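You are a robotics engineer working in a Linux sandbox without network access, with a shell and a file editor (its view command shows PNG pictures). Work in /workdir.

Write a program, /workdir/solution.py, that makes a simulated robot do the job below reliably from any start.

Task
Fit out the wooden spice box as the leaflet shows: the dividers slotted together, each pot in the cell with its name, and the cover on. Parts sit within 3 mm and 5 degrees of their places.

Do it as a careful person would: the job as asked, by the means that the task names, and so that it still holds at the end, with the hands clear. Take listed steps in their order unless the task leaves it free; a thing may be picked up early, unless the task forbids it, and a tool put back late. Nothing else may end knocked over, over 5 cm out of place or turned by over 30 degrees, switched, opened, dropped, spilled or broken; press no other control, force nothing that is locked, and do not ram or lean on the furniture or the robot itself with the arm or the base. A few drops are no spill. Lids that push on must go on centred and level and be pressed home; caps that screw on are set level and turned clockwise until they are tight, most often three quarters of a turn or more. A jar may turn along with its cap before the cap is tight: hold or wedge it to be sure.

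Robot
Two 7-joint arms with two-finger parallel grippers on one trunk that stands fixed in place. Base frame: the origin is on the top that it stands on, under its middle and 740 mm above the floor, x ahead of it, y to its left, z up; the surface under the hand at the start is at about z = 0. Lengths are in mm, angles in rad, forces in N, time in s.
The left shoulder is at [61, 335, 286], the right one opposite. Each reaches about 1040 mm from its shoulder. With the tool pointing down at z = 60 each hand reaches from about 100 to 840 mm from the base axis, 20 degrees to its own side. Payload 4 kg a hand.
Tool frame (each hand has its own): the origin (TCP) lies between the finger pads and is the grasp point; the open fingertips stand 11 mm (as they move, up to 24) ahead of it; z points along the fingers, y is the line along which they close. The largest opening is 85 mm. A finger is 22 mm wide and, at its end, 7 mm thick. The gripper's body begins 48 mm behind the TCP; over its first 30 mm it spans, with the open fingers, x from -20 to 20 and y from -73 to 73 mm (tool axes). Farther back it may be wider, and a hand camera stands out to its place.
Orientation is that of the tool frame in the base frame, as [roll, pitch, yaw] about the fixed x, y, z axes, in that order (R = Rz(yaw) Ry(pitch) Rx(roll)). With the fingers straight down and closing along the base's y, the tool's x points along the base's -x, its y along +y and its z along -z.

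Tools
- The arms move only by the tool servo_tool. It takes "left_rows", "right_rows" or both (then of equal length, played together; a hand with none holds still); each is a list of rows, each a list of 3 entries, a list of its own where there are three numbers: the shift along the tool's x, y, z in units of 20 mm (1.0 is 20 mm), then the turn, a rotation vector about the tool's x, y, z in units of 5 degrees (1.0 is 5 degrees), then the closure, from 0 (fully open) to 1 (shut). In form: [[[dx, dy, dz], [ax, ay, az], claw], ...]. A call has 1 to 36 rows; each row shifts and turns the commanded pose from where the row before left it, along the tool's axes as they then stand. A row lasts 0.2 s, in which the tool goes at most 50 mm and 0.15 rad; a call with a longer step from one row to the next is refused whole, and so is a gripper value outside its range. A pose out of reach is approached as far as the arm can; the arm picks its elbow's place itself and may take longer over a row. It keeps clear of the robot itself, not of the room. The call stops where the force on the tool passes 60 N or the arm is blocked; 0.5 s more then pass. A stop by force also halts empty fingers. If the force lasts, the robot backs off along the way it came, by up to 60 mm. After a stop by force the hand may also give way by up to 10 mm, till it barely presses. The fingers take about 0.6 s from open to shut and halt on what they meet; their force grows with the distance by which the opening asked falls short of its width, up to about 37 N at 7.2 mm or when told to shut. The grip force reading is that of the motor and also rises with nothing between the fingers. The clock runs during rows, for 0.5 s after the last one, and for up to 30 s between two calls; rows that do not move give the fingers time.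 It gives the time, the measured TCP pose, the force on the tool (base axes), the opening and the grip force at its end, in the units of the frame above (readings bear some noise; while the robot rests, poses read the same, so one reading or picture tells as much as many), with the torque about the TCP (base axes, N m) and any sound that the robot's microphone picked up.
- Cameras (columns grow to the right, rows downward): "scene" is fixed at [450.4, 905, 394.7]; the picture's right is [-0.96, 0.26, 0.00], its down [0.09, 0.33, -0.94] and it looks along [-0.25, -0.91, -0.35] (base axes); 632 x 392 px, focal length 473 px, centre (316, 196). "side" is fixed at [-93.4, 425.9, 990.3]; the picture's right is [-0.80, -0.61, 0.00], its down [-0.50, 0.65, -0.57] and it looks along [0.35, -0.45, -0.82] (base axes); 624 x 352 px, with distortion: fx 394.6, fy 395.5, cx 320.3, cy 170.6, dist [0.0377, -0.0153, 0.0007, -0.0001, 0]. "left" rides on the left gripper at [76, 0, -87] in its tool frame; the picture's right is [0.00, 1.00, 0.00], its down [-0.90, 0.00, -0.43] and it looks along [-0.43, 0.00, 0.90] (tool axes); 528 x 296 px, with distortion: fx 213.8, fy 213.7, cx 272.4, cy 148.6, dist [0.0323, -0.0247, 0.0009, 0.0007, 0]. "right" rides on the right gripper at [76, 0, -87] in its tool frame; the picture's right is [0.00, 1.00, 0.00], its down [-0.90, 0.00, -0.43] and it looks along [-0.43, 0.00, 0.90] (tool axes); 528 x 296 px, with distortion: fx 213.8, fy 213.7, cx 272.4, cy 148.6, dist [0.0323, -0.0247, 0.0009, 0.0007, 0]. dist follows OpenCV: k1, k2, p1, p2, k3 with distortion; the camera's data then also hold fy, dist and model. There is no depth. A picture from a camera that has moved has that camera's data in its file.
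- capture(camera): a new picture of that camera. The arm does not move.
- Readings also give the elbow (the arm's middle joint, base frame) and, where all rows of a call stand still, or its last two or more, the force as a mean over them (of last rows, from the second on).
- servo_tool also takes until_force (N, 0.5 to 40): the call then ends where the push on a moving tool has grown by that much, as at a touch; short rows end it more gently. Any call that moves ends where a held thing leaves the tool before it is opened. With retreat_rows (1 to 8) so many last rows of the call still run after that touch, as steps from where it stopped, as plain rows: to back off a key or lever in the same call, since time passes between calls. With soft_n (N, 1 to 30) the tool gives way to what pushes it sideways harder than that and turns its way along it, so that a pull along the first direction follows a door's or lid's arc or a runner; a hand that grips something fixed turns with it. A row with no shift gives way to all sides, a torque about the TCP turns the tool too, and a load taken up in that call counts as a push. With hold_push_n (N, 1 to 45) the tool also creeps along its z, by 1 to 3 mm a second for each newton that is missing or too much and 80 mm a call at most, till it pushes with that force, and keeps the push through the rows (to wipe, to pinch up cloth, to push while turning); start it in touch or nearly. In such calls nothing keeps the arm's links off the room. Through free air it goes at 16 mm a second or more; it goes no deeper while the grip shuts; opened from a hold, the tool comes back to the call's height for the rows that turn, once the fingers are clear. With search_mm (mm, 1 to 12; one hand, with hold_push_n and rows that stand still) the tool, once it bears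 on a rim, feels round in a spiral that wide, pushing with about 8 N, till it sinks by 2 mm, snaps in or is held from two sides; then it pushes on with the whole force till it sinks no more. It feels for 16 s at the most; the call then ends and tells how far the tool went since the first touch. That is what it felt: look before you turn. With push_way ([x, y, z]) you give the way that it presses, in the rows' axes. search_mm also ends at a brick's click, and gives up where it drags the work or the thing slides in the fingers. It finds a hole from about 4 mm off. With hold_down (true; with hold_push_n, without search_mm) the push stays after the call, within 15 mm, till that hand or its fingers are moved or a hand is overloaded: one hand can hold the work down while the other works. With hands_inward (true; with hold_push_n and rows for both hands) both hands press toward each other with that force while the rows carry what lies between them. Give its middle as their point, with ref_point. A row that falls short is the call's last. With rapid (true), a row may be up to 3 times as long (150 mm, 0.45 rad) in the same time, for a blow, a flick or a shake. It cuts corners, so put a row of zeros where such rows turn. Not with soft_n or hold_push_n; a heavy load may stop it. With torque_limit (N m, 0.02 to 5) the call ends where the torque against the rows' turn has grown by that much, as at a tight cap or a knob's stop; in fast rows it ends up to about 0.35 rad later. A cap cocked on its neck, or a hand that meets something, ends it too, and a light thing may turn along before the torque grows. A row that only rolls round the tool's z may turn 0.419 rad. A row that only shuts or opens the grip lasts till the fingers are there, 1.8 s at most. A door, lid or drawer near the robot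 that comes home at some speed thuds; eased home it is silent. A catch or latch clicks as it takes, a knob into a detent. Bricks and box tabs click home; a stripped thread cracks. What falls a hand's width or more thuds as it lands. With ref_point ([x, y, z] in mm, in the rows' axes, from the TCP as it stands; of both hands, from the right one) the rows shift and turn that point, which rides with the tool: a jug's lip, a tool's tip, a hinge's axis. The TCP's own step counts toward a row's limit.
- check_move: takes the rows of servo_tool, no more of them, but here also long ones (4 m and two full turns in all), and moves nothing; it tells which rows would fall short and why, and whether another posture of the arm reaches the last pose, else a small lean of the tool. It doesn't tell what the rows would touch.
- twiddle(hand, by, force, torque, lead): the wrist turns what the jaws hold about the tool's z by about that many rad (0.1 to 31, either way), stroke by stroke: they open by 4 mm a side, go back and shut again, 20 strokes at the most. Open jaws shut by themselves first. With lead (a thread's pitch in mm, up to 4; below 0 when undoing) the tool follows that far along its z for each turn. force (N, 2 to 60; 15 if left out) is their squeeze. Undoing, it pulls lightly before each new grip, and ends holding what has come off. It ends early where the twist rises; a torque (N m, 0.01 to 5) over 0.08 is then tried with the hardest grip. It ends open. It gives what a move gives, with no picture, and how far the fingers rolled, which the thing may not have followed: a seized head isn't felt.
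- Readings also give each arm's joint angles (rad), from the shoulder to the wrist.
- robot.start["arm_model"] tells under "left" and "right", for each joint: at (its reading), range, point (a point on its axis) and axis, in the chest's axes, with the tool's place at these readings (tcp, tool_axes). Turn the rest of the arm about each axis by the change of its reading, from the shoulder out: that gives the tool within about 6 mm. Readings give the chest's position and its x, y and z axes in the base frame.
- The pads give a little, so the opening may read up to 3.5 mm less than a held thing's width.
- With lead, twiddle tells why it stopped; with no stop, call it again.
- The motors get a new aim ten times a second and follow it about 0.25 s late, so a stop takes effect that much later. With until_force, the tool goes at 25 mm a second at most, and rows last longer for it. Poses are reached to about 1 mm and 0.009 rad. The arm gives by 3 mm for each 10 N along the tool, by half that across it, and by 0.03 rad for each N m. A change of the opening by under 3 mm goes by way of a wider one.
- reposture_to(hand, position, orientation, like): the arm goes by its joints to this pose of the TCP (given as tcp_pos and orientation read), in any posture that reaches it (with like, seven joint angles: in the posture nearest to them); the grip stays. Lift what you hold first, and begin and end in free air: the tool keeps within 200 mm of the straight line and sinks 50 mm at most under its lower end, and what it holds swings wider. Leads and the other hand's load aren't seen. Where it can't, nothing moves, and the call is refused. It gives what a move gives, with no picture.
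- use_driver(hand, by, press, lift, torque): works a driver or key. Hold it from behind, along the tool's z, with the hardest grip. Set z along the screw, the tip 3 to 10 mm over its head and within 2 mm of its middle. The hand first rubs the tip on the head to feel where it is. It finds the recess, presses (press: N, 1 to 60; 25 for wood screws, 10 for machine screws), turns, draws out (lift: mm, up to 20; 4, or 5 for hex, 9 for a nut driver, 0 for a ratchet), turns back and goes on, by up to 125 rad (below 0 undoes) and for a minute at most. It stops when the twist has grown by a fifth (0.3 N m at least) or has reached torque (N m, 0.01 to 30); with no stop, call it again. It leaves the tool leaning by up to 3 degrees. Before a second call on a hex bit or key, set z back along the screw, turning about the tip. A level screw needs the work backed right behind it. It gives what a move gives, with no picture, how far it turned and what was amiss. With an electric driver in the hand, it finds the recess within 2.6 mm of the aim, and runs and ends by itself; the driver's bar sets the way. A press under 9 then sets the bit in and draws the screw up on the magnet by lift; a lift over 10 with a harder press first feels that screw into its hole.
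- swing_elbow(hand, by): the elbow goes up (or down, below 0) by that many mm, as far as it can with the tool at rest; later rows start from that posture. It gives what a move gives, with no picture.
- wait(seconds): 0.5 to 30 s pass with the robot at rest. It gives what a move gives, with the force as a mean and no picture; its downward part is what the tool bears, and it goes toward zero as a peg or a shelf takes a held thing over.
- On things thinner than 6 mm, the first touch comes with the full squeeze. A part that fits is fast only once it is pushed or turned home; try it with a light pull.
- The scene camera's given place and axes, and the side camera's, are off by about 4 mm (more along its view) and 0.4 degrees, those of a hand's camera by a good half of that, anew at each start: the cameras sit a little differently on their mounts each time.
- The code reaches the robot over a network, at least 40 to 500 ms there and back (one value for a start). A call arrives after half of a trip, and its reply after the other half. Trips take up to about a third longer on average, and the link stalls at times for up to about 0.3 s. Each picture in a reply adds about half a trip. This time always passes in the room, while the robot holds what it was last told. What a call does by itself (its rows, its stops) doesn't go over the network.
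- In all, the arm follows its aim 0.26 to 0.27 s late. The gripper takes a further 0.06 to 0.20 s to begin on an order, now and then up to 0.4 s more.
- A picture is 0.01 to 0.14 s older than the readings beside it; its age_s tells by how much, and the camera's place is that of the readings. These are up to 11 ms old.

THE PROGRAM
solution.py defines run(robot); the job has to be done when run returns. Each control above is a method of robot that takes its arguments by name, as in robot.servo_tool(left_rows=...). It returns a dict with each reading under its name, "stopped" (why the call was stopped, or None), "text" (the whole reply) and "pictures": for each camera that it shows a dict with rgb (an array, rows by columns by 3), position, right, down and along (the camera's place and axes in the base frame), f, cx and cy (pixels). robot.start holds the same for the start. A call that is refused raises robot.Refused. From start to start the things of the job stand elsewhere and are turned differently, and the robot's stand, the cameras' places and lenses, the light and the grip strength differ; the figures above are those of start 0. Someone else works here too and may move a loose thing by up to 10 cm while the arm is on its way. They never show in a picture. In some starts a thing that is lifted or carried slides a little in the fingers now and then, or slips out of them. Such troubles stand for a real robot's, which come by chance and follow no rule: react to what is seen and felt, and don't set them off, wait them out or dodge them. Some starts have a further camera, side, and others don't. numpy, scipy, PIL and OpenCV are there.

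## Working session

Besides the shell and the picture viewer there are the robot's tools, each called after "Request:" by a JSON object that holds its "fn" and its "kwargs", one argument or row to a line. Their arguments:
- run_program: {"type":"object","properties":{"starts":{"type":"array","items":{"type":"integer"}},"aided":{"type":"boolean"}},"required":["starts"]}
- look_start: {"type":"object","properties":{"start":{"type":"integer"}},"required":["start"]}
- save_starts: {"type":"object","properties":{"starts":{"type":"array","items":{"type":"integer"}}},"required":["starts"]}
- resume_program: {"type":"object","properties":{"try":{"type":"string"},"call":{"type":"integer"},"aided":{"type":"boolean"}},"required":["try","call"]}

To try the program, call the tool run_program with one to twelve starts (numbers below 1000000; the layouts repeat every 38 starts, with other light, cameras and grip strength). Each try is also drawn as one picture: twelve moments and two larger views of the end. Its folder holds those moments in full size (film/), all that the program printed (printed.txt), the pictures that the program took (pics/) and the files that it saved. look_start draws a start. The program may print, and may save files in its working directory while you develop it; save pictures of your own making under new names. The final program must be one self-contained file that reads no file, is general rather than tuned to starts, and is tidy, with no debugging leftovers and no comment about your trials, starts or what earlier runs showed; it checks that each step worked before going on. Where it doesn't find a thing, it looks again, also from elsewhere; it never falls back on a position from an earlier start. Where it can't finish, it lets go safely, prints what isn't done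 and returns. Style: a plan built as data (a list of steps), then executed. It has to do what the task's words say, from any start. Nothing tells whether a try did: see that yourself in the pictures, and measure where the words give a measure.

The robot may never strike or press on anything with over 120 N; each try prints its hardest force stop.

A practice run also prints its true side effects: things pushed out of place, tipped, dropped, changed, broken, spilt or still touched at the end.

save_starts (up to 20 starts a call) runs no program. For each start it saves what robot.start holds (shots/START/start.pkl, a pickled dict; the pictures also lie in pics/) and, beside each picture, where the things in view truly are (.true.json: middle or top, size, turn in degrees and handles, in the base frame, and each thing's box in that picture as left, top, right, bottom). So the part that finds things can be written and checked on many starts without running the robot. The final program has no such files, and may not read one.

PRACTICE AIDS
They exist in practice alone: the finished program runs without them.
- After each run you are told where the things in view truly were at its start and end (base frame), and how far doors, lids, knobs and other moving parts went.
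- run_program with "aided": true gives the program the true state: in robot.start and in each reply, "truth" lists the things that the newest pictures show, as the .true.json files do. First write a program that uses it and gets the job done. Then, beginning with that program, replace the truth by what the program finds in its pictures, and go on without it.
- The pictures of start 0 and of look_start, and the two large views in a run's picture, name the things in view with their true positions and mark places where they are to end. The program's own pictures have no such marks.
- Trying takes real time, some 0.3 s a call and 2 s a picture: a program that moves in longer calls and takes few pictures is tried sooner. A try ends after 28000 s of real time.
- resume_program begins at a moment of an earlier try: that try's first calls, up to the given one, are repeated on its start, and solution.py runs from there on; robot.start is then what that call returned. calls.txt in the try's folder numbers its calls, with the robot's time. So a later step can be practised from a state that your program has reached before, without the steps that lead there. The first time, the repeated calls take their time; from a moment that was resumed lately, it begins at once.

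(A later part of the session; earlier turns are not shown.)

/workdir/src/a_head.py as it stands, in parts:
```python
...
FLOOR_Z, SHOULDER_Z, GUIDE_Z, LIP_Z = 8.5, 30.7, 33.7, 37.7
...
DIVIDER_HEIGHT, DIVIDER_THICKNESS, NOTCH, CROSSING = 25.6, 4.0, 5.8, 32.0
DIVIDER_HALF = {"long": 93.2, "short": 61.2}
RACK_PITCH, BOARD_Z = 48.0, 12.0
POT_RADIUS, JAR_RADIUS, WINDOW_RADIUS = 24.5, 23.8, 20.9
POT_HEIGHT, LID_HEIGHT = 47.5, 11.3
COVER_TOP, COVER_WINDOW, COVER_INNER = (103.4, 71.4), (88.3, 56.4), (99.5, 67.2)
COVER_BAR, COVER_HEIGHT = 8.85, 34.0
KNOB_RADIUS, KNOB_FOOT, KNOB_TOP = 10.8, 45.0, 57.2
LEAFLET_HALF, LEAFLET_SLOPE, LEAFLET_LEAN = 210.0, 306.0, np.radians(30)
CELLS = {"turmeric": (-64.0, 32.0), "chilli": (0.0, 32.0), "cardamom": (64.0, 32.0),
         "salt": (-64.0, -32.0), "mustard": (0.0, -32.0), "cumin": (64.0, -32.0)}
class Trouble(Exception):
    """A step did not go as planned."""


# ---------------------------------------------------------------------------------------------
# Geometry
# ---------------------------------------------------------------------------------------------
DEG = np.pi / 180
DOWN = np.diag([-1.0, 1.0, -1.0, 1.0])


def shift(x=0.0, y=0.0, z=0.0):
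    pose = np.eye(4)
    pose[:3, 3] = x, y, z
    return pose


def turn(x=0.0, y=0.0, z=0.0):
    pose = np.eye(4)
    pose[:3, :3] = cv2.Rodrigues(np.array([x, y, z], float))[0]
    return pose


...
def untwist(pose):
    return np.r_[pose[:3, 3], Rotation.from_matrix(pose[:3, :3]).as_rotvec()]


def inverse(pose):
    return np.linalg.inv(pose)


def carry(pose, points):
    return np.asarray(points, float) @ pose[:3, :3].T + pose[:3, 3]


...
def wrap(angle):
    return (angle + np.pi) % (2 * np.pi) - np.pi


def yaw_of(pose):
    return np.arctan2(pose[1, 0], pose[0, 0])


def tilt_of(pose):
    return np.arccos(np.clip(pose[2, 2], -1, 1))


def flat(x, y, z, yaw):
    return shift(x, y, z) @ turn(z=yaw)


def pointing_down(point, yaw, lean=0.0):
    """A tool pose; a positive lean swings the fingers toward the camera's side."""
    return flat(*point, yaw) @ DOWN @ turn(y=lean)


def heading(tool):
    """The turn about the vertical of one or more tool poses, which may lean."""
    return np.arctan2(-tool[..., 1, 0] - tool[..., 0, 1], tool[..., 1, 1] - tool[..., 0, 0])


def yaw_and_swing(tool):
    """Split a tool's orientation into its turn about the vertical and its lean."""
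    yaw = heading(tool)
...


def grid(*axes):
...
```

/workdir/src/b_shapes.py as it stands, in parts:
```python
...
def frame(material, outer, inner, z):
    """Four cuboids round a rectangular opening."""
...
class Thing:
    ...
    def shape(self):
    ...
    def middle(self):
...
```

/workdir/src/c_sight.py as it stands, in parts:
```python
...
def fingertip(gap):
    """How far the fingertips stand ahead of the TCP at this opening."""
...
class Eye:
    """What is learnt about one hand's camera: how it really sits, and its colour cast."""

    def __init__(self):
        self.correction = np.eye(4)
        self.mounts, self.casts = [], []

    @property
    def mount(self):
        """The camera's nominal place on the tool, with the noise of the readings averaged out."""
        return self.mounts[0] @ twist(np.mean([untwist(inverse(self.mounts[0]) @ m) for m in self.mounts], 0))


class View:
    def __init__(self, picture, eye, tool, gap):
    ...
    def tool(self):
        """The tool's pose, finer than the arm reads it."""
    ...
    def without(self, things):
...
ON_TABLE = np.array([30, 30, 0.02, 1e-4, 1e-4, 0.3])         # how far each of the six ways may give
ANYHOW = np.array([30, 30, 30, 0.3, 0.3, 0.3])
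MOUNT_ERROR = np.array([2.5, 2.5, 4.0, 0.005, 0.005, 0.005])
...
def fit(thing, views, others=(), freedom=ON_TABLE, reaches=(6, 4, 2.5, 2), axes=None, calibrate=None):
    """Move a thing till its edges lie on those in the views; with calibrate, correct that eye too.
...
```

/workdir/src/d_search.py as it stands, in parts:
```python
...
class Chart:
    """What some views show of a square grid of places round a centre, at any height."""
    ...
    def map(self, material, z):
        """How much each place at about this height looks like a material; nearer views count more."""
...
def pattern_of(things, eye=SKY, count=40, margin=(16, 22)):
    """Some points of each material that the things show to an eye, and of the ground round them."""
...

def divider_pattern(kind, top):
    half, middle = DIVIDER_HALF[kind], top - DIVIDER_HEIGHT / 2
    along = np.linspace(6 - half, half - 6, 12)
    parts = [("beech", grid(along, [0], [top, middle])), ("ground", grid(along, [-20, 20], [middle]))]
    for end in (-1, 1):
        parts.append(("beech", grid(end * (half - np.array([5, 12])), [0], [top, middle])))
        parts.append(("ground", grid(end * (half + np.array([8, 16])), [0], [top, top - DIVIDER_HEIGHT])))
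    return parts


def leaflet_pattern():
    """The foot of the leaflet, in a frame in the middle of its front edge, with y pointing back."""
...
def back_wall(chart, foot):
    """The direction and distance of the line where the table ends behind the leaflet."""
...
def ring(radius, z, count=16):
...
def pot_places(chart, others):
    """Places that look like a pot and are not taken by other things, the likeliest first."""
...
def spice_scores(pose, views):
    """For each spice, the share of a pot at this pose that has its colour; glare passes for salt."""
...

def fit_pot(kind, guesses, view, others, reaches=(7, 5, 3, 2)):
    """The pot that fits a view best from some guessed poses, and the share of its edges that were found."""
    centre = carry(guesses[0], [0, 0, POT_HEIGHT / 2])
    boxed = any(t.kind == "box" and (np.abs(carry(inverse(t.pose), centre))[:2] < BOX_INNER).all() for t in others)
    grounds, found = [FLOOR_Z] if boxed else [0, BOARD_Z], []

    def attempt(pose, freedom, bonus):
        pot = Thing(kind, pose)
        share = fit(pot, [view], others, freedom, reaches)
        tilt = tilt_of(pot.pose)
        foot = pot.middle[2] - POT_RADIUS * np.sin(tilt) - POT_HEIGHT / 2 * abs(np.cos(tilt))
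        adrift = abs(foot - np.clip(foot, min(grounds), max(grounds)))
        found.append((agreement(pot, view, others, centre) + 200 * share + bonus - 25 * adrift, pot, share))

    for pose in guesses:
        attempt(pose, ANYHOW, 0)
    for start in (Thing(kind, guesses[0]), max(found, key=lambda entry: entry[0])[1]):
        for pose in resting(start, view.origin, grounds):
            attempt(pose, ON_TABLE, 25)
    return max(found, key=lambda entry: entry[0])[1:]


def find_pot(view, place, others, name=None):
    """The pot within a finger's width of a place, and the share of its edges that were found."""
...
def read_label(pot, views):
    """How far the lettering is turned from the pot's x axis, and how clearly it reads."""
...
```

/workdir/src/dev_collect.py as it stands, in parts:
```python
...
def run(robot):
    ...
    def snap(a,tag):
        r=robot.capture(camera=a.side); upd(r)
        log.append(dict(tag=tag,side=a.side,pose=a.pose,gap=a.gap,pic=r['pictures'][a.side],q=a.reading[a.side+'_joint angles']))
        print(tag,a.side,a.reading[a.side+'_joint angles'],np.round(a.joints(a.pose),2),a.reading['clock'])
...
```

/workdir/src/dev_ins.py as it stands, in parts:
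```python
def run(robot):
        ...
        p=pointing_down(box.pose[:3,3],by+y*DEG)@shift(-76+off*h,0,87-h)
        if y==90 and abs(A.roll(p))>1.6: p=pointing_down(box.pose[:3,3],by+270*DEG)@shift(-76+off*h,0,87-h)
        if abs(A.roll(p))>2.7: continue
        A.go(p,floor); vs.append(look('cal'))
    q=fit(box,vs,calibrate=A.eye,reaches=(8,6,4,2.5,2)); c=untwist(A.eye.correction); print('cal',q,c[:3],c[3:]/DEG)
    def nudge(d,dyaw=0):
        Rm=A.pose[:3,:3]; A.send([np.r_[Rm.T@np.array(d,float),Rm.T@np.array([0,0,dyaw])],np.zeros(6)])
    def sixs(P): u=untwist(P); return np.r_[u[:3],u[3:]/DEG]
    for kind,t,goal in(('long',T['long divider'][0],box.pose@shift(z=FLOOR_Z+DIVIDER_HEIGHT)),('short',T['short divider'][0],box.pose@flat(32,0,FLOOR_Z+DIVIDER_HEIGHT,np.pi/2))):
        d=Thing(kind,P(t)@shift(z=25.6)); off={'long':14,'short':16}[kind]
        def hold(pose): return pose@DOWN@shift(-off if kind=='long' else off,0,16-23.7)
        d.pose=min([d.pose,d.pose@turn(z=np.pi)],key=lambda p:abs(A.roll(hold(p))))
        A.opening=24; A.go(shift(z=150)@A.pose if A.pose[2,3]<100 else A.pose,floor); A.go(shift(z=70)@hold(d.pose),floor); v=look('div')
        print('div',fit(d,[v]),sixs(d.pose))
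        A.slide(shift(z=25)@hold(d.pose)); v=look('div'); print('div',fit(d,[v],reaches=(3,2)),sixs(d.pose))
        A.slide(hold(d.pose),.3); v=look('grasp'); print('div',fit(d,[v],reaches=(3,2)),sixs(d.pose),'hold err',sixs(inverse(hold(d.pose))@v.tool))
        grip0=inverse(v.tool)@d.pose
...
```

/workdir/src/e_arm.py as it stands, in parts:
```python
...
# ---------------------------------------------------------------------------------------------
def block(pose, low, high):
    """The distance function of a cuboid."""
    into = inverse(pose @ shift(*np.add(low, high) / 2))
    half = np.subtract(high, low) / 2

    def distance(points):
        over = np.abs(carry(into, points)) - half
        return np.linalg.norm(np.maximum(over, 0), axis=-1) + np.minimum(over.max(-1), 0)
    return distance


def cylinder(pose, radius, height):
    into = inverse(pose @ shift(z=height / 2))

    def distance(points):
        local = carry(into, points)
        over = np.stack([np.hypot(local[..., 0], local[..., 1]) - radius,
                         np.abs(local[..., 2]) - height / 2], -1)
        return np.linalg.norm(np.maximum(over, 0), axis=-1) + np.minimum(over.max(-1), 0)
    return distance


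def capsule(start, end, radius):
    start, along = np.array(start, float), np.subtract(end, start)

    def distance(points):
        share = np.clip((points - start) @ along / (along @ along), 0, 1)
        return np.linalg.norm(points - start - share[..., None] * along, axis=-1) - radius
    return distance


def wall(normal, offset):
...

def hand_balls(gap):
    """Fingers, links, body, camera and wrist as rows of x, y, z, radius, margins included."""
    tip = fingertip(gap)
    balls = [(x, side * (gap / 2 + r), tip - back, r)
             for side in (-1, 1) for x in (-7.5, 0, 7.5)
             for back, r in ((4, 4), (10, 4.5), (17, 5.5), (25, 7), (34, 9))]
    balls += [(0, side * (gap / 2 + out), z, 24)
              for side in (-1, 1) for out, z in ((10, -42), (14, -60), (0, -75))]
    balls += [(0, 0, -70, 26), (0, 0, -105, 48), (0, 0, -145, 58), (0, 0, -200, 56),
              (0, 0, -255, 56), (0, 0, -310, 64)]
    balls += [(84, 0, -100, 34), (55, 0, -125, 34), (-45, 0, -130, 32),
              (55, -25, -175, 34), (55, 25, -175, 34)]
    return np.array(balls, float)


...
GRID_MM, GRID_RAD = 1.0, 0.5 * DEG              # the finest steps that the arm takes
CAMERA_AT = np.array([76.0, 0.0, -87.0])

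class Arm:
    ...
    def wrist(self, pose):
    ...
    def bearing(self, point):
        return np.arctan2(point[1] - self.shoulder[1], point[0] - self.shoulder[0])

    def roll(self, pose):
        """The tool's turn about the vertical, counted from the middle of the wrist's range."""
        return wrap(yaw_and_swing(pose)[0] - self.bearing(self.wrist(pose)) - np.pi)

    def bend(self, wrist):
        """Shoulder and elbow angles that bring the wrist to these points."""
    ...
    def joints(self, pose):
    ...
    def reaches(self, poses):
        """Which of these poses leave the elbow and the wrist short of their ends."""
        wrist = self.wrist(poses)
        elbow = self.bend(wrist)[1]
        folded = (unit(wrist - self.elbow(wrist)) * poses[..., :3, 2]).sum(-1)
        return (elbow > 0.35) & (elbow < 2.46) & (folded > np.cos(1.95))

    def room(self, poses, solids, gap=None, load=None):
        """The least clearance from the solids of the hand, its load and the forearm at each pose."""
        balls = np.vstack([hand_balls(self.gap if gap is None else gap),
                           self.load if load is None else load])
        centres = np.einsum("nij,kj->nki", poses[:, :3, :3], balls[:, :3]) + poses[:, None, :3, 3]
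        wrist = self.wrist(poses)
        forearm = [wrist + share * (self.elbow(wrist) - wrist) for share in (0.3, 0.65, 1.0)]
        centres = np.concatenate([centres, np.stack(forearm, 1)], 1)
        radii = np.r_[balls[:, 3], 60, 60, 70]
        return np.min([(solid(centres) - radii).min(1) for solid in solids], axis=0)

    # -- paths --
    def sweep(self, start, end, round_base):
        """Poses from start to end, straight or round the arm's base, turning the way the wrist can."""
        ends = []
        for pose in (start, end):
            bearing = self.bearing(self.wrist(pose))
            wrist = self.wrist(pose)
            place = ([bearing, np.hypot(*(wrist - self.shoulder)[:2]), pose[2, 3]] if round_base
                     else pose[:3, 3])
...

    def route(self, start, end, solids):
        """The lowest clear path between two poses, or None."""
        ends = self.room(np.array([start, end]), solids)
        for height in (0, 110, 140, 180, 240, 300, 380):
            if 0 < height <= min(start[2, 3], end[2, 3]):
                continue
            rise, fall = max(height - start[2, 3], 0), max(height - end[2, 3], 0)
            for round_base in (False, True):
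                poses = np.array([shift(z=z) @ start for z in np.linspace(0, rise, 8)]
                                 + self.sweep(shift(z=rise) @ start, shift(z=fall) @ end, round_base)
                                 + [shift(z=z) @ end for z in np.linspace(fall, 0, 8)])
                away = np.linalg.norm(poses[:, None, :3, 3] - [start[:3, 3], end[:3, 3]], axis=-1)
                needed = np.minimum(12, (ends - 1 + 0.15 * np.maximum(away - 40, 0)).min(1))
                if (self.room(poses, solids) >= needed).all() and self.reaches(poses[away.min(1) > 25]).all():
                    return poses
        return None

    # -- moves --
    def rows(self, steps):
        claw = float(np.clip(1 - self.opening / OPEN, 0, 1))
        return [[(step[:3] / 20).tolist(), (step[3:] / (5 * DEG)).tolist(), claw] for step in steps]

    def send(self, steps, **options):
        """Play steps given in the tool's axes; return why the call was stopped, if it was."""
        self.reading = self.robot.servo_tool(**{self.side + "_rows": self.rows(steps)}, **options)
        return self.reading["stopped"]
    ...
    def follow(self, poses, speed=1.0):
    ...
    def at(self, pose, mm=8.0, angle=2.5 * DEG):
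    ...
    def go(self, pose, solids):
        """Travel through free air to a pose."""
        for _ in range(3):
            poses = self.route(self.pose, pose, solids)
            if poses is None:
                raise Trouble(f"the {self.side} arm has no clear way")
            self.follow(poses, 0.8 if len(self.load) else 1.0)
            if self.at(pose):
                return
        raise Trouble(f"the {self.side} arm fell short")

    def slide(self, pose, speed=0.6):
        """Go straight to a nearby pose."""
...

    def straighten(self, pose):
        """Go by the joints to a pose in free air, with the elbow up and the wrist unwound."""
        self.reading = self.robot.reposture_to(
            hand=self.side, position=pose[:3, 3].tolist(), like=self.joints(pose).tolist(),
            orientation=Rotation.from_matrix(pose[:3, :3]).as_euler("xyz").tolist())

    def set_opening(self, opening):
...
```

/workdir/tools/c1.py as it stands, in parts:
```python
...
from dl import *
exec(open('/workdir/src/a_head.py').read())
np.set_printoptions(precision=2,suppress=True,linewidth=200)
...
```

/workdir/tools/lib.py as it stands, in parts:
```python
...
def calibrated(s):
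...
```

View /workdir/tmp/a.png

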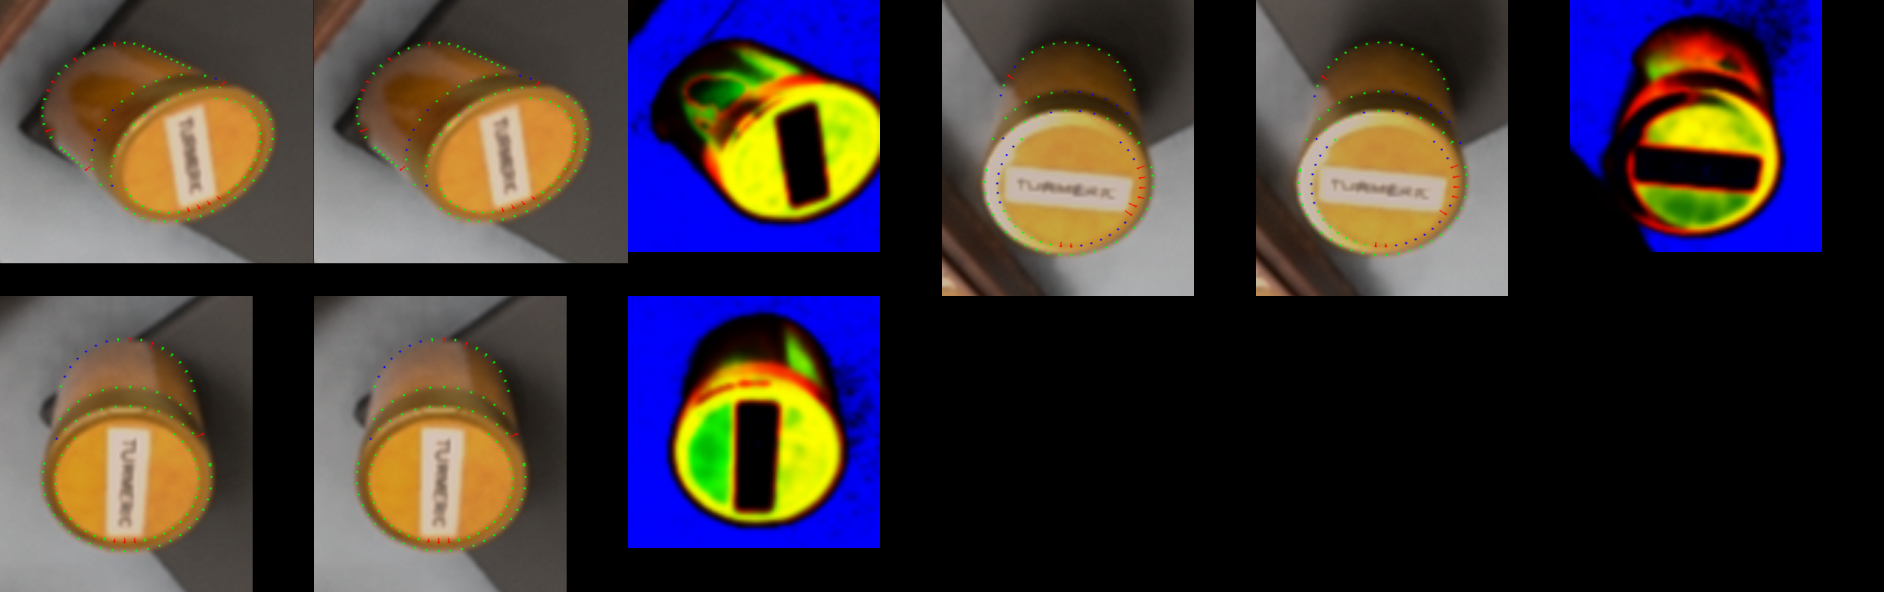

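```bash
cd /workdir && sed -i 's/def fit_pot(kind, guesses, view, others, reaches=(7, 5, 3, 2))/def fit_pot(kind, guesses, view, others, reaches=(10, 7, 4, 2.5, 2))/' src/d_search.py && (cd tools; python3 g7.py > ../tmp/o7.txt 2>&1 &) 
python3 - <<'E'
s=open('src/e_arm.py').read()
s=s.replace('''def cylinder(pose, radius, height):
    into = inverse(pose @ shift(z=height / 2))

    def distance(points):
        local = carry(into, points)
        over = np.stack([np.hypot(local[..., 0], local[..., 1]) - radius,
                         np.abs(local[..., 2]) - height / 2], -1)
        return np.linalg.norm(np.maximum(over, 0), axis=-1) + np.minimum(over.max(-1), 0)
    return distance


''','')
a=s.index('def block('); b=s.index('def capsule(')
s=s[:a]+s[b:]
s=s.replace('def capsule(start, end, radius):\n','def capsule(start, end, radius):\n    """The distance function of a rod with round ends."""\n')
s=s.replace("float)\n\n\n\ndef hand_balls","float)\n\n\ndef hand_balls")
s=s.replace('''CAMERA_AT = np''','''SAFE_Z = 85.0                                   # nothing loose on the table is higher
MOST_ROLL = 2.6
CAMERA_AT = np''')
s=s.replace('''        return np.arctan2(point[1] - self.shoulder[1], point[0] - self.shoulder[0])''','''        return np.arctan2(point[..., 1] - self.shoulder[1], point[..., 0] - self.shoulder[0])''')
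s=s.replace("wrap(yaw_and_swing(pose)[0] - self.bearing","wrap(heading(pose) - self.bearing")
s=s.replace('''        return (elbow > 0.35) & (elbow < 2.46) & (folded > np.cos(1.95))
''','''        return (elbow > 0.35) & (elbow < 2.46) & (folded > np.cos(1.95)) & (folded < np.cos(0.25))
''')
s=s.replace('''    def room(self, poses, solids, gap=None, load=None):
        """The least clearance from the solids of the hand, its load and the forearm at each pose."""
        balls = np.vstack([hand_balls(self.gap if gap is None else gap),
                           self.load if load is None else load])
''','''    @property
    def balls(self):
        return np.vstack([hand_balls(self.gap), self.load])

    def room(self, poses, solids, balls):
        """The least clearance from the solids of these balls and the forearm at each pose."""
''')
s=s.replace('''    # -- paths --''','''    def costs(self, stations, solids, gap):
        """How awkward it is to pass each column of these poses; infinite where it can't be done."""
        costs = np.full(len(stations[0]), np.inf)
        able = np.all([self.reaches(poses) & (np.abs(self.roll(poses)) < MOST_ROLL) for poses in stations], 0)
        room = np.full(len(costs), np.inf)
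        for poses in stations:
            if able.any():
                room[able] = np.minimum(room[able], self.room(poses[able], solids, hand_balls(gap)))
                able &= room > 0
        poses = stations[0][able]
        lean, elbow = np.arccos(np.clip(-poses[:, 2, 2], -1, 1)), self.bend(self.wrist(poses))[1]
        costs[able] = (3 * lean ** 2 + 0.1 * self.roll(poses) ** 2 + 0.15 * np.maximum(10 - room[able], 0)
                       + 3 * np.maximum(np.abs(elbow - 1.5) - 0.7, 0))
        return costs

    # -- paths --''')
a=s.index('    def route('); b=s.index('    # -- moves --')
s=s[:a]+'''    def route(self, start, end, solids):
        """The lowest clear path between two poses that passes over all loose things, or None."""
        balls = self.balls
        ends = self.room(np.array([start, end]), solids, balls)
        lowest = np.array([(carry(pose, balls[:, :3])[:, 2] - balls[:, 3]).min() for pose in (start, end)])
        for height in SAFE_Z + np.array([0, 30, 70, 120, 180, 250]):
            rise, fall = np.maximum(height - lowest, 0)
            for round_base in (False, True):
                poses = np.array([shift(z=z) @ start for z in np.linspace(0, rise, 8)]
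                                 + self.sweep(shift(z=rise) @ start, shift(z=fall) @ end, round_base)
                                 + [shift(z=z) @ end for z in np.linspace(fall, 0, 8)])
                away = np.linalg.norm(poses[:, None, :3, 3] - [start[:3, 3], end[:3, 3]], axis=-1)
                needed = np.minimum(12, (ends - 1 + 0.15 * np.maximum(away - 40, 0)).min(1))
                if (self.room(poses, solids, balls) >= needed).all() and self.reaches(poses[away.min(1) > 25]).all():
                    return poses
        return None

'''+s[b:]
s=s.replace('''            self.follow(poses, 0.8 if len(self.load) else 1.0)
            if self.at(pose):
''','''            self.follow(poses, 0.8 if len(self.load) else 1.0)
            sag = self.elbow(self.wrist(self.pose))[2] - self.reading[self.side + "_elbow"][2]
            if sag > 45:
                self.reading = self.robot.swing_elbow(hand=self.side, by=float(sag))
            if self.at(pose):
''')
s=s.replace('''    def straighten(self, pose):''','''    def step(self, way, rotation=(0, 0, 0), rows=1, rest=1, **options):
        """Shift and turn the tool, along the base's axes, in equal rows; then stand still for some."""
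        into = self.pose[:3, :3].T
        return self.send([np.r_[into @ way, into @ rotation] / rows] * rows + [np.zeros(6)] * rest, **options)

    def straighten(self, pose):''')
open('src/e_arm.py','w').write(s)
E
cat > src/f_job.py <<'E'
# ---------------------------------------------------------------------------------------------
# How the parts are held
# ---------------------------------------------------------------------------------------------
# width: between the pads; opening: to come and go; aim: height over its place at which a part is
# lined up; gates: heights at which it has to be free of touch; press: the force that seats it.
Handling = namedtuple("Handling", "width opening aim gates press")
DIVIDER = Handling(DIVIDER_THICKNESS, 22, 33, (27, 23), 8)
POT = Handling(2 * POT_RADIUS, 58, 8, (), 5)
HANDLING = {"long": DIVIDER, "short": DIVIDER, "cover": Handling(2 * KNOB_RADIUS, 44, 11, (4,), 10),
            **dict.fromkeys(CELLS, POT)}
HOVER, NEAR = 100.0, 28.0                       # how far back from a grip the hand stops to look
IN_HAND = np.array([4, 1, 2, 0.01, 0.05, 0.02])             # how far a part may give, in the tool's axes


def grips_of(kind, leans):
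    """Tool poses in a part's frame."""
    tip = fingertip(HANDLING[kind].width)
    if kind in DIVIDER_HALF:
        return np.array([turn(z=yaw) @ DOWN @ shift(18, 0, 16 - tip) for yaw in (0, np.pi)])
    if kind == "cover":
        return np.array([flat(0, 0, COVER_HEIGHT + 5, yaw * DEG) @ DOWN @ shift(z=-tip)
                         for yaw in (90, 270, 60, 120, 240, 300, 30, 150, 210, 330, 0, 180)])
    return np.array([flat(0, 0, POT_HEIGHT - 7.5, yaw * DEG) @ DOWN @ turn(y=lean * DEG) @ shift(z=5.5 - tip)
                     for yaw in range(0, 360, 15) for lean in leans])


def balls_round(thing):
    """Balls that fill a thing, as rows of x, y, z, radius."""
    low, high = thing.shape.low, thing.shape.high
    if thing.kind in CELLS:
        return np.c_[carry(thing.pose, np.vstack([ring(16, 10, 8), ring(16, 38, 8)])), np.full(16, 10)]
    radius = 13.0
    axes = [np.linspace(a + radius, b - radius, int((b - a) / 24) + 1) if b - a > 2 * radius else [(a + b) / 2]
            for a, b in zip(low, high)]
    centres = carry(thing.pose, grid(*axes[:2], axes[2][:1]))
    return np.c_[centres, np.full(len(centres), radius)]


# ---------------------------------------------------------------------------------------------
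# What is where
# ---------------------------------------------------------------------------------------------
PARKED = {"left": pointing_down((440, -45, 700), 135 * DEG, 60 * DEG),
          "right": pointing_down((350, -524, 430), 90 * DEG)}
LOOKOUTS = [[("right", PARKED["right"]), ("right", pointing_down((350, -224, 430), 90 * DEG)),
             ("left", pointing_down((300, 100, 430), 90 * DEG)),
             ("left", pointing_down((300, 170, 440), 90 * DEG, -20 * DEG))],
            [("right", pointing_down((520, -560, 380), 150 * DEG)), ("right", pointing_down((230, -600, 380), 0)),
             ("right", pointing_down((280, -100, 380), 180 * DEG)),
             ("left", pointing_down((300, 330, 400), 180 * DEG))]]
KINDS = {"box": "box", "cover": "cover", "long divider": "long", "left divider": "short", "right divider": "short",
         **{name: name for name in CELLS}}


class Scene:
    """The two arms and what they know of the things on the table."""

    def __init__(self, robot):
        self.robot = robot
        self.arms = {side: Arm(robot, side) for side in ("left", "right")}
        self.things = {}
        self.placed = {}                        # poses in the box's frame of the parts that are in it
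        self.held = self.grip = None            # the name of what the working arm holds; its pose in the tool frame
        self.arm = self.arms["right"]
        self.calibrated = set()
        self.table = None                       # the chart of the last survey
        self.fixed = [wall([0, 0, -1], -BOARD_Z), capsule([0, 0, 0], [0, 0, 40], 70),
                      capsule([0, 0, 80], [-200, 0, 900], 45)]
        self.fixed += [capsule(arm.shoulder * [1, 1, 0], arm.shoulder, 52) for arm in self.arms.values()]

    def others(self, name):
        return [thing for other, thing in self.things.items() if other != name]

    def solids(self, but=None):
        return self.fixed + [thing.distance for name, thing in self.things.items() if name not in (but, self.held)]

    # -- getting about --
    def rise(self):
        """Bring both hands from wherever they start to above everything."""
        for side in ("right", "left"):
            arm = self.arms[side]
            start, high = arm.pose, arm.pose
            high[:3, 3] = min(high[0, 3], 400), high[1, 3], 380
            arm.follow([start, shift(z=max(330 - start[2, 3], 0)) @ start, high])
            lookout = next(pose for whose, pose in LOOKOUTS[0] if whose == side)
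            if np.abs(arm.reading[side + "_joint angles"] - arm.joints(arm.pose))[:6].max() > 0.7:
                arm.straighten(lookout)
            else:
                arm.go(lookout, self.fixed)
        self.arm = self.arms["left"]

    def go(self, pose):
        other, = (arm for arm in self.arms.values() if arm is not self.arm)
        self.arm.go(pose, self.solids() + other.solids())

    def use(self, arm):
        """Make this the working arm, with the other one out of its way."""
        if arm is not self.arm and not self.arm.at(PARKED[self.arm.side]):
            self.go(PARKED[self.arm.side])
        self.arm = arm

    def look(self):
        view = self.arm.look()
        if "leaflet" in self.things:
            view = view.without([self.things["leaflet"]])
        return view

    def look_at(self, point, height=200, slant=0.55, roll=None, arms=None):
        """Look at a point from a camera that is so high over it and sees it at this slant."""
        poses = np.array([pointing_down(point, yaw * DEG, lean * DEG) @ shift(*[slant * height, 0, -height] - CAMERA_AT)
                          for yaw in range(0, 360, 20) for lean in (0, -20, 20, -40, 40)])
        options = []
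        for arm in arms or self.arms.values():
            costs = arm.costs([poses], self.solids(), arm.gap) + 2 * (arm is not self.arm)
            costs += 0.7 * np.abs(arm.roll(poses) - (arm.roll(arm.pose) if roll is None else roll))
            options += [(costs[k], arm, poses[k]) for k in np.argsort(costs)[:3] if np.isfinite(costs[k])]
        for _, arm, pose in sorted(options, key=lambda option: option[0]):
            try:
                self.use(arm)
                self.go(pose)
                return self.look()
            except Trouble as trouble:
                print(trouble)
        raise Trouble(f"no camera gets to see the place {np.round(point)}")

    def calibrate(self):
        """Learn how the working arm's camera sits, from looks at the box from several sides."""
        arm, box, views = self.arm, self.things["box"], []
        for height, slant, roll in ((200, 0.3, -1.5), (200, 0.75, 0), (140, 0.35, 0), (180, 0.3, 1.5)):
            before = box.middle
            view = self.look_at(before, height, slant, roll, [arm])
            self.locate("box", view)
            if views and np.linalg.norm(box.middle - before) > 12:
                raise Trouble("the box has moved")
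            views.append(view)
        if fit(box, views, self.others("box"), reaches=(8, 6, 4, 2.5, 2), calibrate=arm.eye) < 0.5:
            arm.eye.correction = np.eye(4)
            raise Trouble("the looks at the box don't agree")
        self.calibrated.add(arm.side)

    # -- finding things --
    def survey(self):
        """Look over the whole table and find all that isn't in the box."""
        views = []
        for lookouts in LOOKOUTS:
            for side, pose in sorted(lookouts, key=lambda lookout: lookout[0] != self.arm.side):
                try:
                    self.use(self.arms[side])
                    self.go(pose)
                    views.append(self.look())
                except Trouble as trouble:
                    print(trouble)
            try:
                return self.take_stock(views)
            except Lost as lost:
                print(lost)
        raise Trouble("not all things were found")

    def take_stock(self, views):
        def chart():
            seen = [thing for name, thing in found.items() if name == "leaflet" or thing.kind in DIVIDER_HALF]
            return Chart([view.without(seen) for view in views], (450, -60), (540, 740), 4)

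        def best(name, pattern, yaws, least=0.5):
            score, pose = chart().best(pattern, yaws * DEG)
            if score < least:
                raise Lost(f"the {name} is not in sight")
            return pose

        found = {}
        if "leaflet" not in self.things:
            foot = best("leaflet", leaflet_pattern(), np.arange(-165, -14, 1.5), 0.7)
            self.fixed.append(wall(*back_wall(chart(), foot)))
            self.things["leaflet"] = Thing("leaflet", foot @ turn(x=-LEAFLET_LEAN))
        found["leaflet"] = self.things["leaflet"]
        found["box"] = Thing("box", best("box", self.box_pattern(), np.arange(0, 360, 6)))
        if "cover" not in self.placed:
            found["cover"] = Thing("cover", best("cover", COVER_PATTERN, np.arange(0, 180, 5)) @ shift(z=COVER_REST))
        found.update({name: Thing(KINDS[name], found["box"].pose @ pose) for name, pose in self.placed.items()})
        for name, kind in KINDS.items():
            if kind in DIVIDER_HALF and name not in found:
                pose = best(name, divider_pattern(kind, RACK_TOP), np.arange(0, 180, 3))
                found[name] = Thing(kind, pose @ shift(z=RACK_TOP))
        self.table = chart()
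        self.things.update(found)
        self.take_stock_of_pots(views, pot_places(self.table, found.values()))

    def take_stock_of_pots(self, views, places):
        """Look closely at the likely places till all loose pots are found, and give them their names."""
        names = [name for name in CELLS if name not in self.placed]
        places = [place for place in places if min(solid(np.r_[place, 40]) for solid in self.fixed) > 15]
        pots, scores = [], []
        known = [thing for name, thing in self.things.items() if name not in names]
        for place in places[:len(names) + 4]:
            if len(pots) == len(names) or any(np.linalg.norm(pot.middle[:2] - place) < 35 for pot in pots):
                continue
            view = self.look_at(np.r_[place, 30])
            pot, share = find_pot(view, place, known + pots)
            if share > 0.45:
                pots.append(pot)
                scores.append([spice_scores(pot.pose, [view, view, *views])[name] for name in names])
                self.turn_to_label(pot, view)
        if len(pots) < len(names):
            raise Lost("a pot is not in sight")
        if names:
            for row, column in zip(*linear_sum_assignment(np.log(np.add(scores, 0.02)), maximize=True)):
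                self.things[names[column]] = Thing(names[column], pots[row].pose)

    @staticmethod
    def turn_to_label(pot, view):
        """Turn a pot's frame to its lettering, where that can be read."""
        if tilt_of(pot.pose) < 50 * DEG:
            angle, clearness = read_label(pot, [view])
            if clearness > 0.42:
                pot.pose = pot.pose @ turn(z=angle)

    def box_pattern(self):
        parts = [Thing("box", np.eye(4))] + [Thing(KINDS[name], pose) for name, pose in self.placed.items()]
        return [part for part in pattern_of(parts) if part[0] not in ("beech", "brass", "salt")]

    def refine(self, name, view, reaches=(4, 2.5, 2)):
        """Correct a thing's pose from a view that shows it about where it was; say how well it fits."""
        thing = self.things[name]
        if thing.kind in CELLS:
            pot, share = fit_pot(thing.kind, [thing.pose], view, self.others(name), reaches)
            thing.pose = pot.pose
            return share
        share = fit(thing, [view], self.others(name), PROPPED if name == "cover" else ON_TABLE, reaches)
        if name == "box":
            for part, pose in self.placed.items():
                self.things[part].pose = thing.pose @ pose
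        return share

    def locate(self, name, view):
        """Find a thing in a close view, though it may have been moved by a hand's width."""
        thing, others = self.things[name], self.others(name)
        before = thing.pose
        if thing.kind in CELLS:
            if self.refine(name, view, (7, 4, 2.5, 2)) < 0.55:
                thing.pose = before
                places = pot_places(Chart([view], thing.middle[:2], 170, 3), others)
                pots = [find_pot(view, place, others, name) for place in places[:2]]
                pots = [pot for pot, share in pots if share > 0.45 and spice_scores(pot.pose, [view])[name] > 0.1]
                if not pots:
                    raise Lost(f"the {name} is not where it was")
                thing.pose = pots[0].pose
            return self.turn_to_label(thing, view)
        pattern = (self.box_pattern() if name == "box" else COVER_PATTERN if name == "cover"
                   else divider_pattern(thing.kind, before[2, 3]))
        hidden = [other for key, other in self.things.items()
                  if key == self.held or (other is not thing and {thing.kind, other.kind} <= set(DIVIDER_HALF))]
        chart = Chart([view.without(hidden)], before[:2, 3], 240, 3)
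        guess = chart.best(pattern, yaw_of(before) + np.arange(-45, 46, 3) * DEG)[1]
        guess = shift(z=COVER_REST if name == "cover" else before[2, 3]) @ guess
        fits = []
        for pose, reaches in ((before, (6, 4, 2.5, 2)), (guess, (12, 8, 5, 3, 2))):
            thing.pose = pose
            fits.append((self.refine(name, view, reaches), thing.pose))
        share, thing.pose = max(fits, key=lambda entry: entry[0])
        if share < 0.45:
            thing.pose = before
            raise Lost(f"the {name} is not where it was")
        self.refine(name, view, (2,))


# ---------------------------------------------------------------------------------------------
# The work
# ---------------------------------------------------------------------------------------------
class Job(Scene):
    def __init__(self, robot):
        super().__init__(robot)
        self.origin = None                      # where the held part came from
        self.failed = []                        # tool poses that the arm did not get to

    # -- choosing --
    def choose(self, name, goals, leans=(0, -15, 15, -30, 30)):
        """The arm, grip and goal with which a part is moved most easily, or None."""
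        thing = self.things[name]
        grips, gap, solids = grips_of(thing.kind, leans), HANDLING[thing.kind].opening, self.solids(but=name)
        options = []
        for arm in self.arms.values():
            def costs_at(poses):
                costs = arm.costs([poses, poses @ shift(z=-NEAR), poses @ shift(z=-HOVER), shift(z=SAFE_Z) @ poses],
                                  solids, gap)
                for pose in self.failed:
                    costs += 5 * (np.abs(poses - pose)[:, :3] < [0.3, 0.3, 0.3, 50]).all((1, 2))
                return costs
            picks = thing.pose @ grips
            costs = costs_at(picks) + 0.3 * np.abs(arm.roll(picks) - arm.roll(arm.pose)) * (arm is self.arm)
            costs += 1.5 * (arm is not self.arm) + 1.0 * (arm.side not in self.calibrated)
            if thing.kind == "cover":
                costs += 1.5 * np.abs(grips[:, 0, 0])
            good = np.argsort(costs)[:min(np.isfinite(costs).sum(), 2400 // len(goals))]
            if len(good):
                total = costs[good] + costs_at((np.array(goals)[:, None] @ grips[good]).reshape(-1, 4, 4)).reshape(len(goals), -1)
                goal, grip = np.unravel_index(total.argmin(), total.shape)
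                options.append((total.min(), arm, grips[good[grip]], goals[goal]))
        best = min(options, key=lambda option: option[0], default=(np.inf,))
        return best[1:] if np.isfinite(best[0]) else None

    def free_spots(self, name):
        """Upright poses for a pot on bare table, with room round them, between it and the box."""
        bare = (self.table.map("table", 0) > 0.5).astype(np.uint8)
        margin = self.table.cell * cv2.distanceTransform(cv2.medianBlur(bare, 5), cv2.DIST_L2, 3)[::6, ::6].ravel()
        points = np.c_[self.table.places[::6, ::6].reshape(-1, 2), np.full(len(margin), 30)][margin > 42]
        room = np.min([solid(points) for solid in self.solids(but=name)[1:]], 0)
        reach = np.linalg.norm((points - self.arms["right"].shoulder)[:, :2], axis=-1)
        costs = (np.linalg.norm(points - (self.things[name].middle + self.things["box"].middle) / 2, axis=-1)
                 + 4 * np.maximum(110 - room, 0) + 3 * np.maximum(np.abs(reach - 440) - 170, 0))
        spots = []
        for point in points[np.argsort(costs)][room[np.argsort(costs)] > 50]:
            if len(spots) < 4 and all(np.linalg.norm(point - spot) > 110 for spot in spots):
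                spots.append(point)
        return [flat(*spot[:2], 0, yaw * DEG) for spot in spots for yaw in range(0, 360, 30)]

    def plan(self, step):
        """Arm, grip and goal for a step; a pot that can't go straight in is first stood on the table."""
        choice = self.choose(step.name, [self.things["box"].pose @ place for place in step.places])
        if choice is None and step.name in CELLS:
            choice = self.choose(step.name, self.free_spots(step.name), range(-60, 61, 15))
        if choice is None:
            raise Trouble(f"no hand can move the {step.name}")
        return choice

    # -- picking up --
    def pick_up(self, step):
        """Take a step's part; give the pose where it is to go."""
        name, seen = step.name, False
        thing, handling = self.things[name], HANDLING[KINDS[name]]
        for _ in range(6):
            arm, grip, goal = self.plan(step)
            hover = thing.pose @ grip @ shift(z=-HOVER)
            if seen and arm is self.arm and arm.at(hover, 25, 20 * DEG):
                break
            self.use(arm)
            if arm.side not in self.calibrated:
                self.calibrate()
            arm.opening = handling.opening
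            self.reach(hover, thing.pose @ grip)
            self.locate(name, self.look())
            seen = True
        else:
            raise Trouble(f"no steady grip on the {name} was found")
        arm.slide(thing.pose @ grip @ shift(z=-NEAR))
        view = self.look()
        for _ in range(3):
            if self.refine(name, view) < 0.45:
                raise Trouble(f"the {name} has moved")
            error = untwist(inverse(view.tool) @ thing.pose @ grip)
            if np.linalg.norm(error[:3]) < 2.2 and np.linalg.norm(error[3:5]) < 3 * DEG:
                break
            rows = int(np.linalg.norm(error[:3]) / 4) + 1
            if arm.send([error / rows] * rows + [np.zeros(6)], until_force=8):
                raise Trouble(f"the fingers met something at the {name}")
            view = self.look()
        self.origin, self.grip = thing.pose, inverse(view.tool) @ thing.pose
        arm.set_opening(0)
        self.held = name
        self.placed.pop(name, None)
        arm.load = balls_round(Thing(thing.kind, self.grip))
        self.check_fingers()
        if arm.step([0, 0, 30], rows=5, rest=0, until_force=20):
            self.check_fingers()
            raise Trouble(f"the {name} doesn't come up freely")
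        return goal

    def reach(self, hover, pose):
        """Travel to a hover pose; if that fails, remember not to work at pose again."""
        try:
            self.go(hover)
        except Trouble:
            self.failed.append(pose)
            self.check_fingers()
            raise

    def check_fingers(self):
        if self.held and not -3.5 < self.arm.gap - HANDLING[KINDS[self.held]].width < 3:
            raise Dropped(f"the {self.held} is not between the fingers")

    def check_hold(self, view):
        """See how the held part sits in the fingers."""
        self.check_fingers()
        thing, fits = self.things[self.held], []
        axes = view.tool @ shift(z=fingertip(self.arm.gap) - 8)
        slips = [np.eye(4)] + [shift(x, 0, z) @ turn(y=angle * DEG) for x, z, angle in
                               ((0, 6, 0), (6, 0, 0), (-6, 0, 0), (0, 0, 12), (0, 0, -12), (0, 0, 25), (0, 0, -25))]
        for slip in slips:
            thing.pose = axes @ slip @ inverse(axes) @ view.tool @ self.grip
            fits.append((fit(thing, [view], self.others(self.held), IN_HAND, (7, 4, 2.5, 2), axes), thing.pose))
            if fits[0][0] > 0.65:
                break
        share, thing.pose = max(fits, key=lambda entry: entry[0])
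        if share < 0.35:
            raise Trouble(f"the {self.held} sits askew in the fingers")
        self.grip = inverse(view.tool) @ thing.pose

    # -- setting down --
    def line_up(self, place, height, tries=4):
        """Bring the held part to so high over its place in the box, by what the camera shows of both."""
        arm, thing = self.arm, self.things[self.held]
        foot = [0, 0, thing.shape.low[2]]
        for left in reversed(range(tries)):
            view = self.look()
            self.check_hold(view)
            if self.refine("box", view) < 0.4:
                raise Trouble("the box has moved")
            goal = shift(z=height) @ self.things["box"].pose @ place
            rotation = untwist(goal @ inverse(thing.pose))[3:]
            coarse = 1.5 * DEG if thing.kind in CELLS else 0.62 * GRID_RAD
            rotation = np.round(rotation / GRID_RAD) * GRID_RAD * (np.abs(rotation) > coarse)
            turned = shift(*view.tool[:3, 3]) @ turn(*rotation) @ shift(*-view.tool[:3, 3]) @ thing.pose
            error = carry(goal, foot) - carry(turned, foot)
            if not left or (np.abs(error[:2]).max() < 0.62 * GRID_MM and not rotation.any()):
                return height - error[2]
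            arm.step(np.round(error / GRID_MM) * GRID_MM, rotation, rows=1 + int(np.linalg.norm(rotation) / 0.05))

    def lower(self, height, handling):
        """Lower the held part from this height over its place; say whether it got there."""
        arm = self.arm
        arm.step([0, 0, 0], rest=2)
        level, free = arm.pose[2, 3] - height, arm.force
        for gate in handling.gates:
            way = np.round(level + gate - arm.pose[2, 3])
            arm.step([0, 0, way], rows=int(abs(way) / 2) + 1, rest=3)
            if (arm.force - free)[2] > 2.5:
                return False
        if arm.pose[2, 3] - level > 6:
            way = np.round(level + 3 - arm.pose[2, 3])
            arm.step([0, 0, way], rows=int(-way / 2.5) + 1, rest=0, until_force=handling.press)
        arm.step([0, 0, -8], rows=8, rest=0, until_force=handling.press)
        return arm.pose[2, 3] - level < 2

    def set_in(self, place):
        """Put the held part in its place in the box."""
        arm, name = self.arm, self.held
        handling, box = HANDLING[KINDS[name]], self.things["box"]
        foot = (box.pose @ place)[2, 3] + self.things[name].shape.low[2]
        for _ in range(3):
            pose = box.pose @ place @ inverse(self.grip)
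            self.reach(shift(z=SAFE_Z + 15 - foot) @ pose, pose)
            view = self.look()
            self.check_hold(view)
            self.locate("box", view)
            if np.linalg.norm((box.pose @ place @ inverse(self.grip) - pose)[:3, 3]) < 12:
                break
        arm.slide(shift(z=SAFE_Z - foot - 20) @ box.pose @ place @ inverse(self.grip))
        way = untwist(inverse(arm.pose) @ shift(z=handling.aim) @ box.pose @ place @ inverse(self.grip))
        if arm.send([way / 10] * 10 + [np.zeros(6)], until_force=6):
            raise Trouble(f"the {name} met something over the box")
        for x, y in ((0, 0), (0, 0), (0.8, 0), (-0.8, 0), (0, 0.8), (0, -0.8), (1.6, 0), (-1.6, 0)):
            height = self.line_up(place @ shift(x, y), handling.aim)
            top = arm.pose[2, 3]
            if self.lower(height, handling):
                self.let_go()
                return
            self.check_fingers()
            arm.step([0, 0, np.round(top - arm.pose[2, 3])], rows=4)
        raise Trouble(f"the {name} doesn't go in")

    def set_aside(self, goal):
        """Put the held part down outside the box."""
        arm, thing = self.arm, self.things[self.held]
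        self.reach(shift(z=SAFE_Z) @ goal @ inverse(self.grip), goal @ inverse(self.grip))
        try:
            self.check_hold(self.look())
        except Dropped:
            raise
        except Trouble as trouble:
            print(trouble)
        arm.slide(shift(z=SAFE_Z - 15) @ goal @ inverse(self.grip))
        if not arm.step([0, 0, 30 - SAFE_Z], rows=12, rest=0, until_force=5):
            arm.step([0, 0, -24], rows=16, rest=0, until_force=5)
        thing.pose = arm.pose @ self.grip
        self.let_go()

    def let_go(self):
        arm, thing = self.arm, self.things[self.held]
        thing.pose = arm.pose @ self.grip
        arm.set_opening(HANDLING[thing.kind].opening)
        self.held, arm.load = None, np.zeros((0, 4))
        arm.follow([arm.pose, arm.pose @ shift(z=-NEAR), shift(z=35) @ arm.pose @ shift(z=-NEAR)], 0.5)

    def sits(self, step, view):
        """See whether a part is in one of its places, and note it if so."""
        self.refine("box", view)
        share = self.refine(step.name, view, (6, 4, 2.5, 2))
        thing = self.things[step.name]
        if step.name in CELLS:
            self.turn_to_label(thing, view)
        for place in step.places:
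            error = untwist(inverse(self.things["box"].pose @ place) @ thing.pose)
            if share > 0.4 and np.linalg.norm(error[:3]) < 2.0 and np.linalg.norm(error[3:]) < 4 * DEG:
                self.placed[step.name] = inverse(self.things["box"].pose) @ thing.pose
                return True
        return False

    def put(self, step):
        """One try at a step; say whether the part is in its place after it."""
        goal = self.pick_up(step)
        place = inverse(self.things["box"].pose) @ goal
        if not any(np.allclose(place, other, atol=1e-3) for other in step.places):
            self.set_aside(goal)
            return False
        self.set_in(place)
        return self.sits(step, self.look())

    def recover(self):
        """After trouble: go up, and put back what is still in the hand."""
        arm = self.arm
        arm.step([0, 0, np.clip(SAFE_Z + 40 - arm.pose[2, 3], 0, 60)], rows=6)
        try:
            self.check_fingers()
            if self.held:
                self.set_aside(self.origin)
        except Dropped:
            self.held, arm.load = None, np.zeros((0, 4))
            raise

    def carry_out(self, step, tries=8):
        """Do a step, starting afresh after trouble; say whether it is done."""
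        stock = bool(self.things)
        for _ in range(tries):
            try:
                if self.held or self.arm.pose[2, 3] < SAFE_Z:
                    self.recover()
                if not stock:
                    self.survey()
                    stock = True
                if self.put(step):
                    return True
            except (Trouble, self.robot.Refused) as trouble:
                print(f"{step.name}: {trouble}")
                stock = stock and not isinstance(trouble, Lost)
        return False

    def stand_clear(self):
        try:
            if self.held:
                self.recover()
        except Trouble as trouble:
            print(trouble)
        try:
            self.go(PARKED[self.arm.side])
        except Trouble as trouble:
            print(trouble)


# ---------------------------------------------------------------------------------------------
# The plan: the parts in the leaflet's order, each with its possible poses in the box's frame
# ---------------------------------------------------------------------------------------------
Step = namedtuple("Step", "name places")


def either_way(x, y, z, yaw):
    return [flat(x, y, z, yaw), flat(x, y, z, yaw + np.pi)]


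PLAN = [Step("long divider", either_way(0, 0, FLOOR_Z + DIVIDER_HEIGHT, 0)),
        Step("left divider", either_way(-CROSSING, 0, FLOOR_Z + DIVIDER_HEIGHT, np.pi / 2)),
        Step("right divider", either_way(CROSSING, 0, FLOOR_Z + DIVIDER_HEIGHT, np.pi / 2)),
        *[Step(name, [flat(x, y, FLOOR_Z, 0)]) for name, (x, y) in CELLS.items()],
        Step("cover", either_way(0, 0, SHOULDER_Z, 0))]


def run(robot):
    job = Job(robot)
    job.rise()
    undone = list(PLAN)
    while undone and job.carry_out(undone[0]):
        print(f"The {undone.pop(0).name} is in its place.")
    job.stand_clear()
    if undone:
        print("Not done:", ", ".join(step.name for step in undone))
E
python3 - <<'E'
s=open('/workdir/src/a_head.py').read()
s=s.replace('''    """A step did not go as planned."""
''','''    """A step did not go as planned."""


class Lost(Trouble):
    """A thing has to be looked for."""


class Dropped(Lost):
    """The fingers don't hold what they should."""
''').replace('RACK_PITCH, BOARD_Z = 48.0, 12.0','BOARD_Z = 12.0\nRACK_TOP = BOARD_Z + DIVIDER_HEIGHT').replace('COVER_BAR, COVER_HEIGHT = 8.85, 34.0','COVER_BAR, COVER_HEIGHT, COVER_REST = 8.85, 34.0, 7.0           # it may rest on the edge of a board')
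open('/workdir/src/a_head.py','w').write(s)
s=open('/workdir/src/c_sight.py').read()
s=s.replace('ANYHOW = ','PROPPED = np.array([30, 30, 8, 0.08, 0.08, 0.3])\nANYHOW = ')
open('/workdir/src/c_sight.py','w').write(s)
s=open('/workdir/src/d_search.py').read()
s=s.replace('def divider_pattern(','COVER_PATTERN = pattern_of([Thing("cover", shift(z=COVER_REST))])\n\n\ndef divider_pattern(')
open('/workdir/src/d_search.py','w').write(s)
E
sleep 100; cat tmp/o7.txt
```

```text
1 turmeric turmeric ob 40 q 0.91 [ 0.45  0.62 -0.2 ] tilt 0/0  [0.55 0.   0.   0.04 0.   0.31] [0.44 0.   0.02 0.02 0.   0.2 ]
1 turmeric turmeric ob 44 q 0.87 [ 0.07  1.21 -0.2 ] tilt 0/0  [0.55 0.   0.   0.03 0.   0.33] [0.44 0.   0.02 0.02 0.   0.21]
4 mustard salt ob 23 q 0.54 [-1.39 -0.65 -0.2 ] tilt 0/0 BAD [0.   0.01 0.01 0.18 0.21 0.02] [0.   0.01 0.01 0.21 0.27 0.02]
27 mustard salt ob 30 q 0.76 [ 0.53  1.03 -0.2 ] tilt 0/0 BAD [0.   0.   0.   0.27 0.14 0.01] [0.   0.01 0.   0.23 0.3  0.02]
30 mustard salt ob 32 q 0.70 [-0.25  0.29 -0.2 ] tilt 0/0 BAD [0.   0.01 0.   0.22 0.36 0.01] [0.   0.01 0.01 0.16 0.33 0.03]
72 1.4801788330078125 [0.43 0.66 0.2  0.   0.86] [0.54 0.63 0.75]
```

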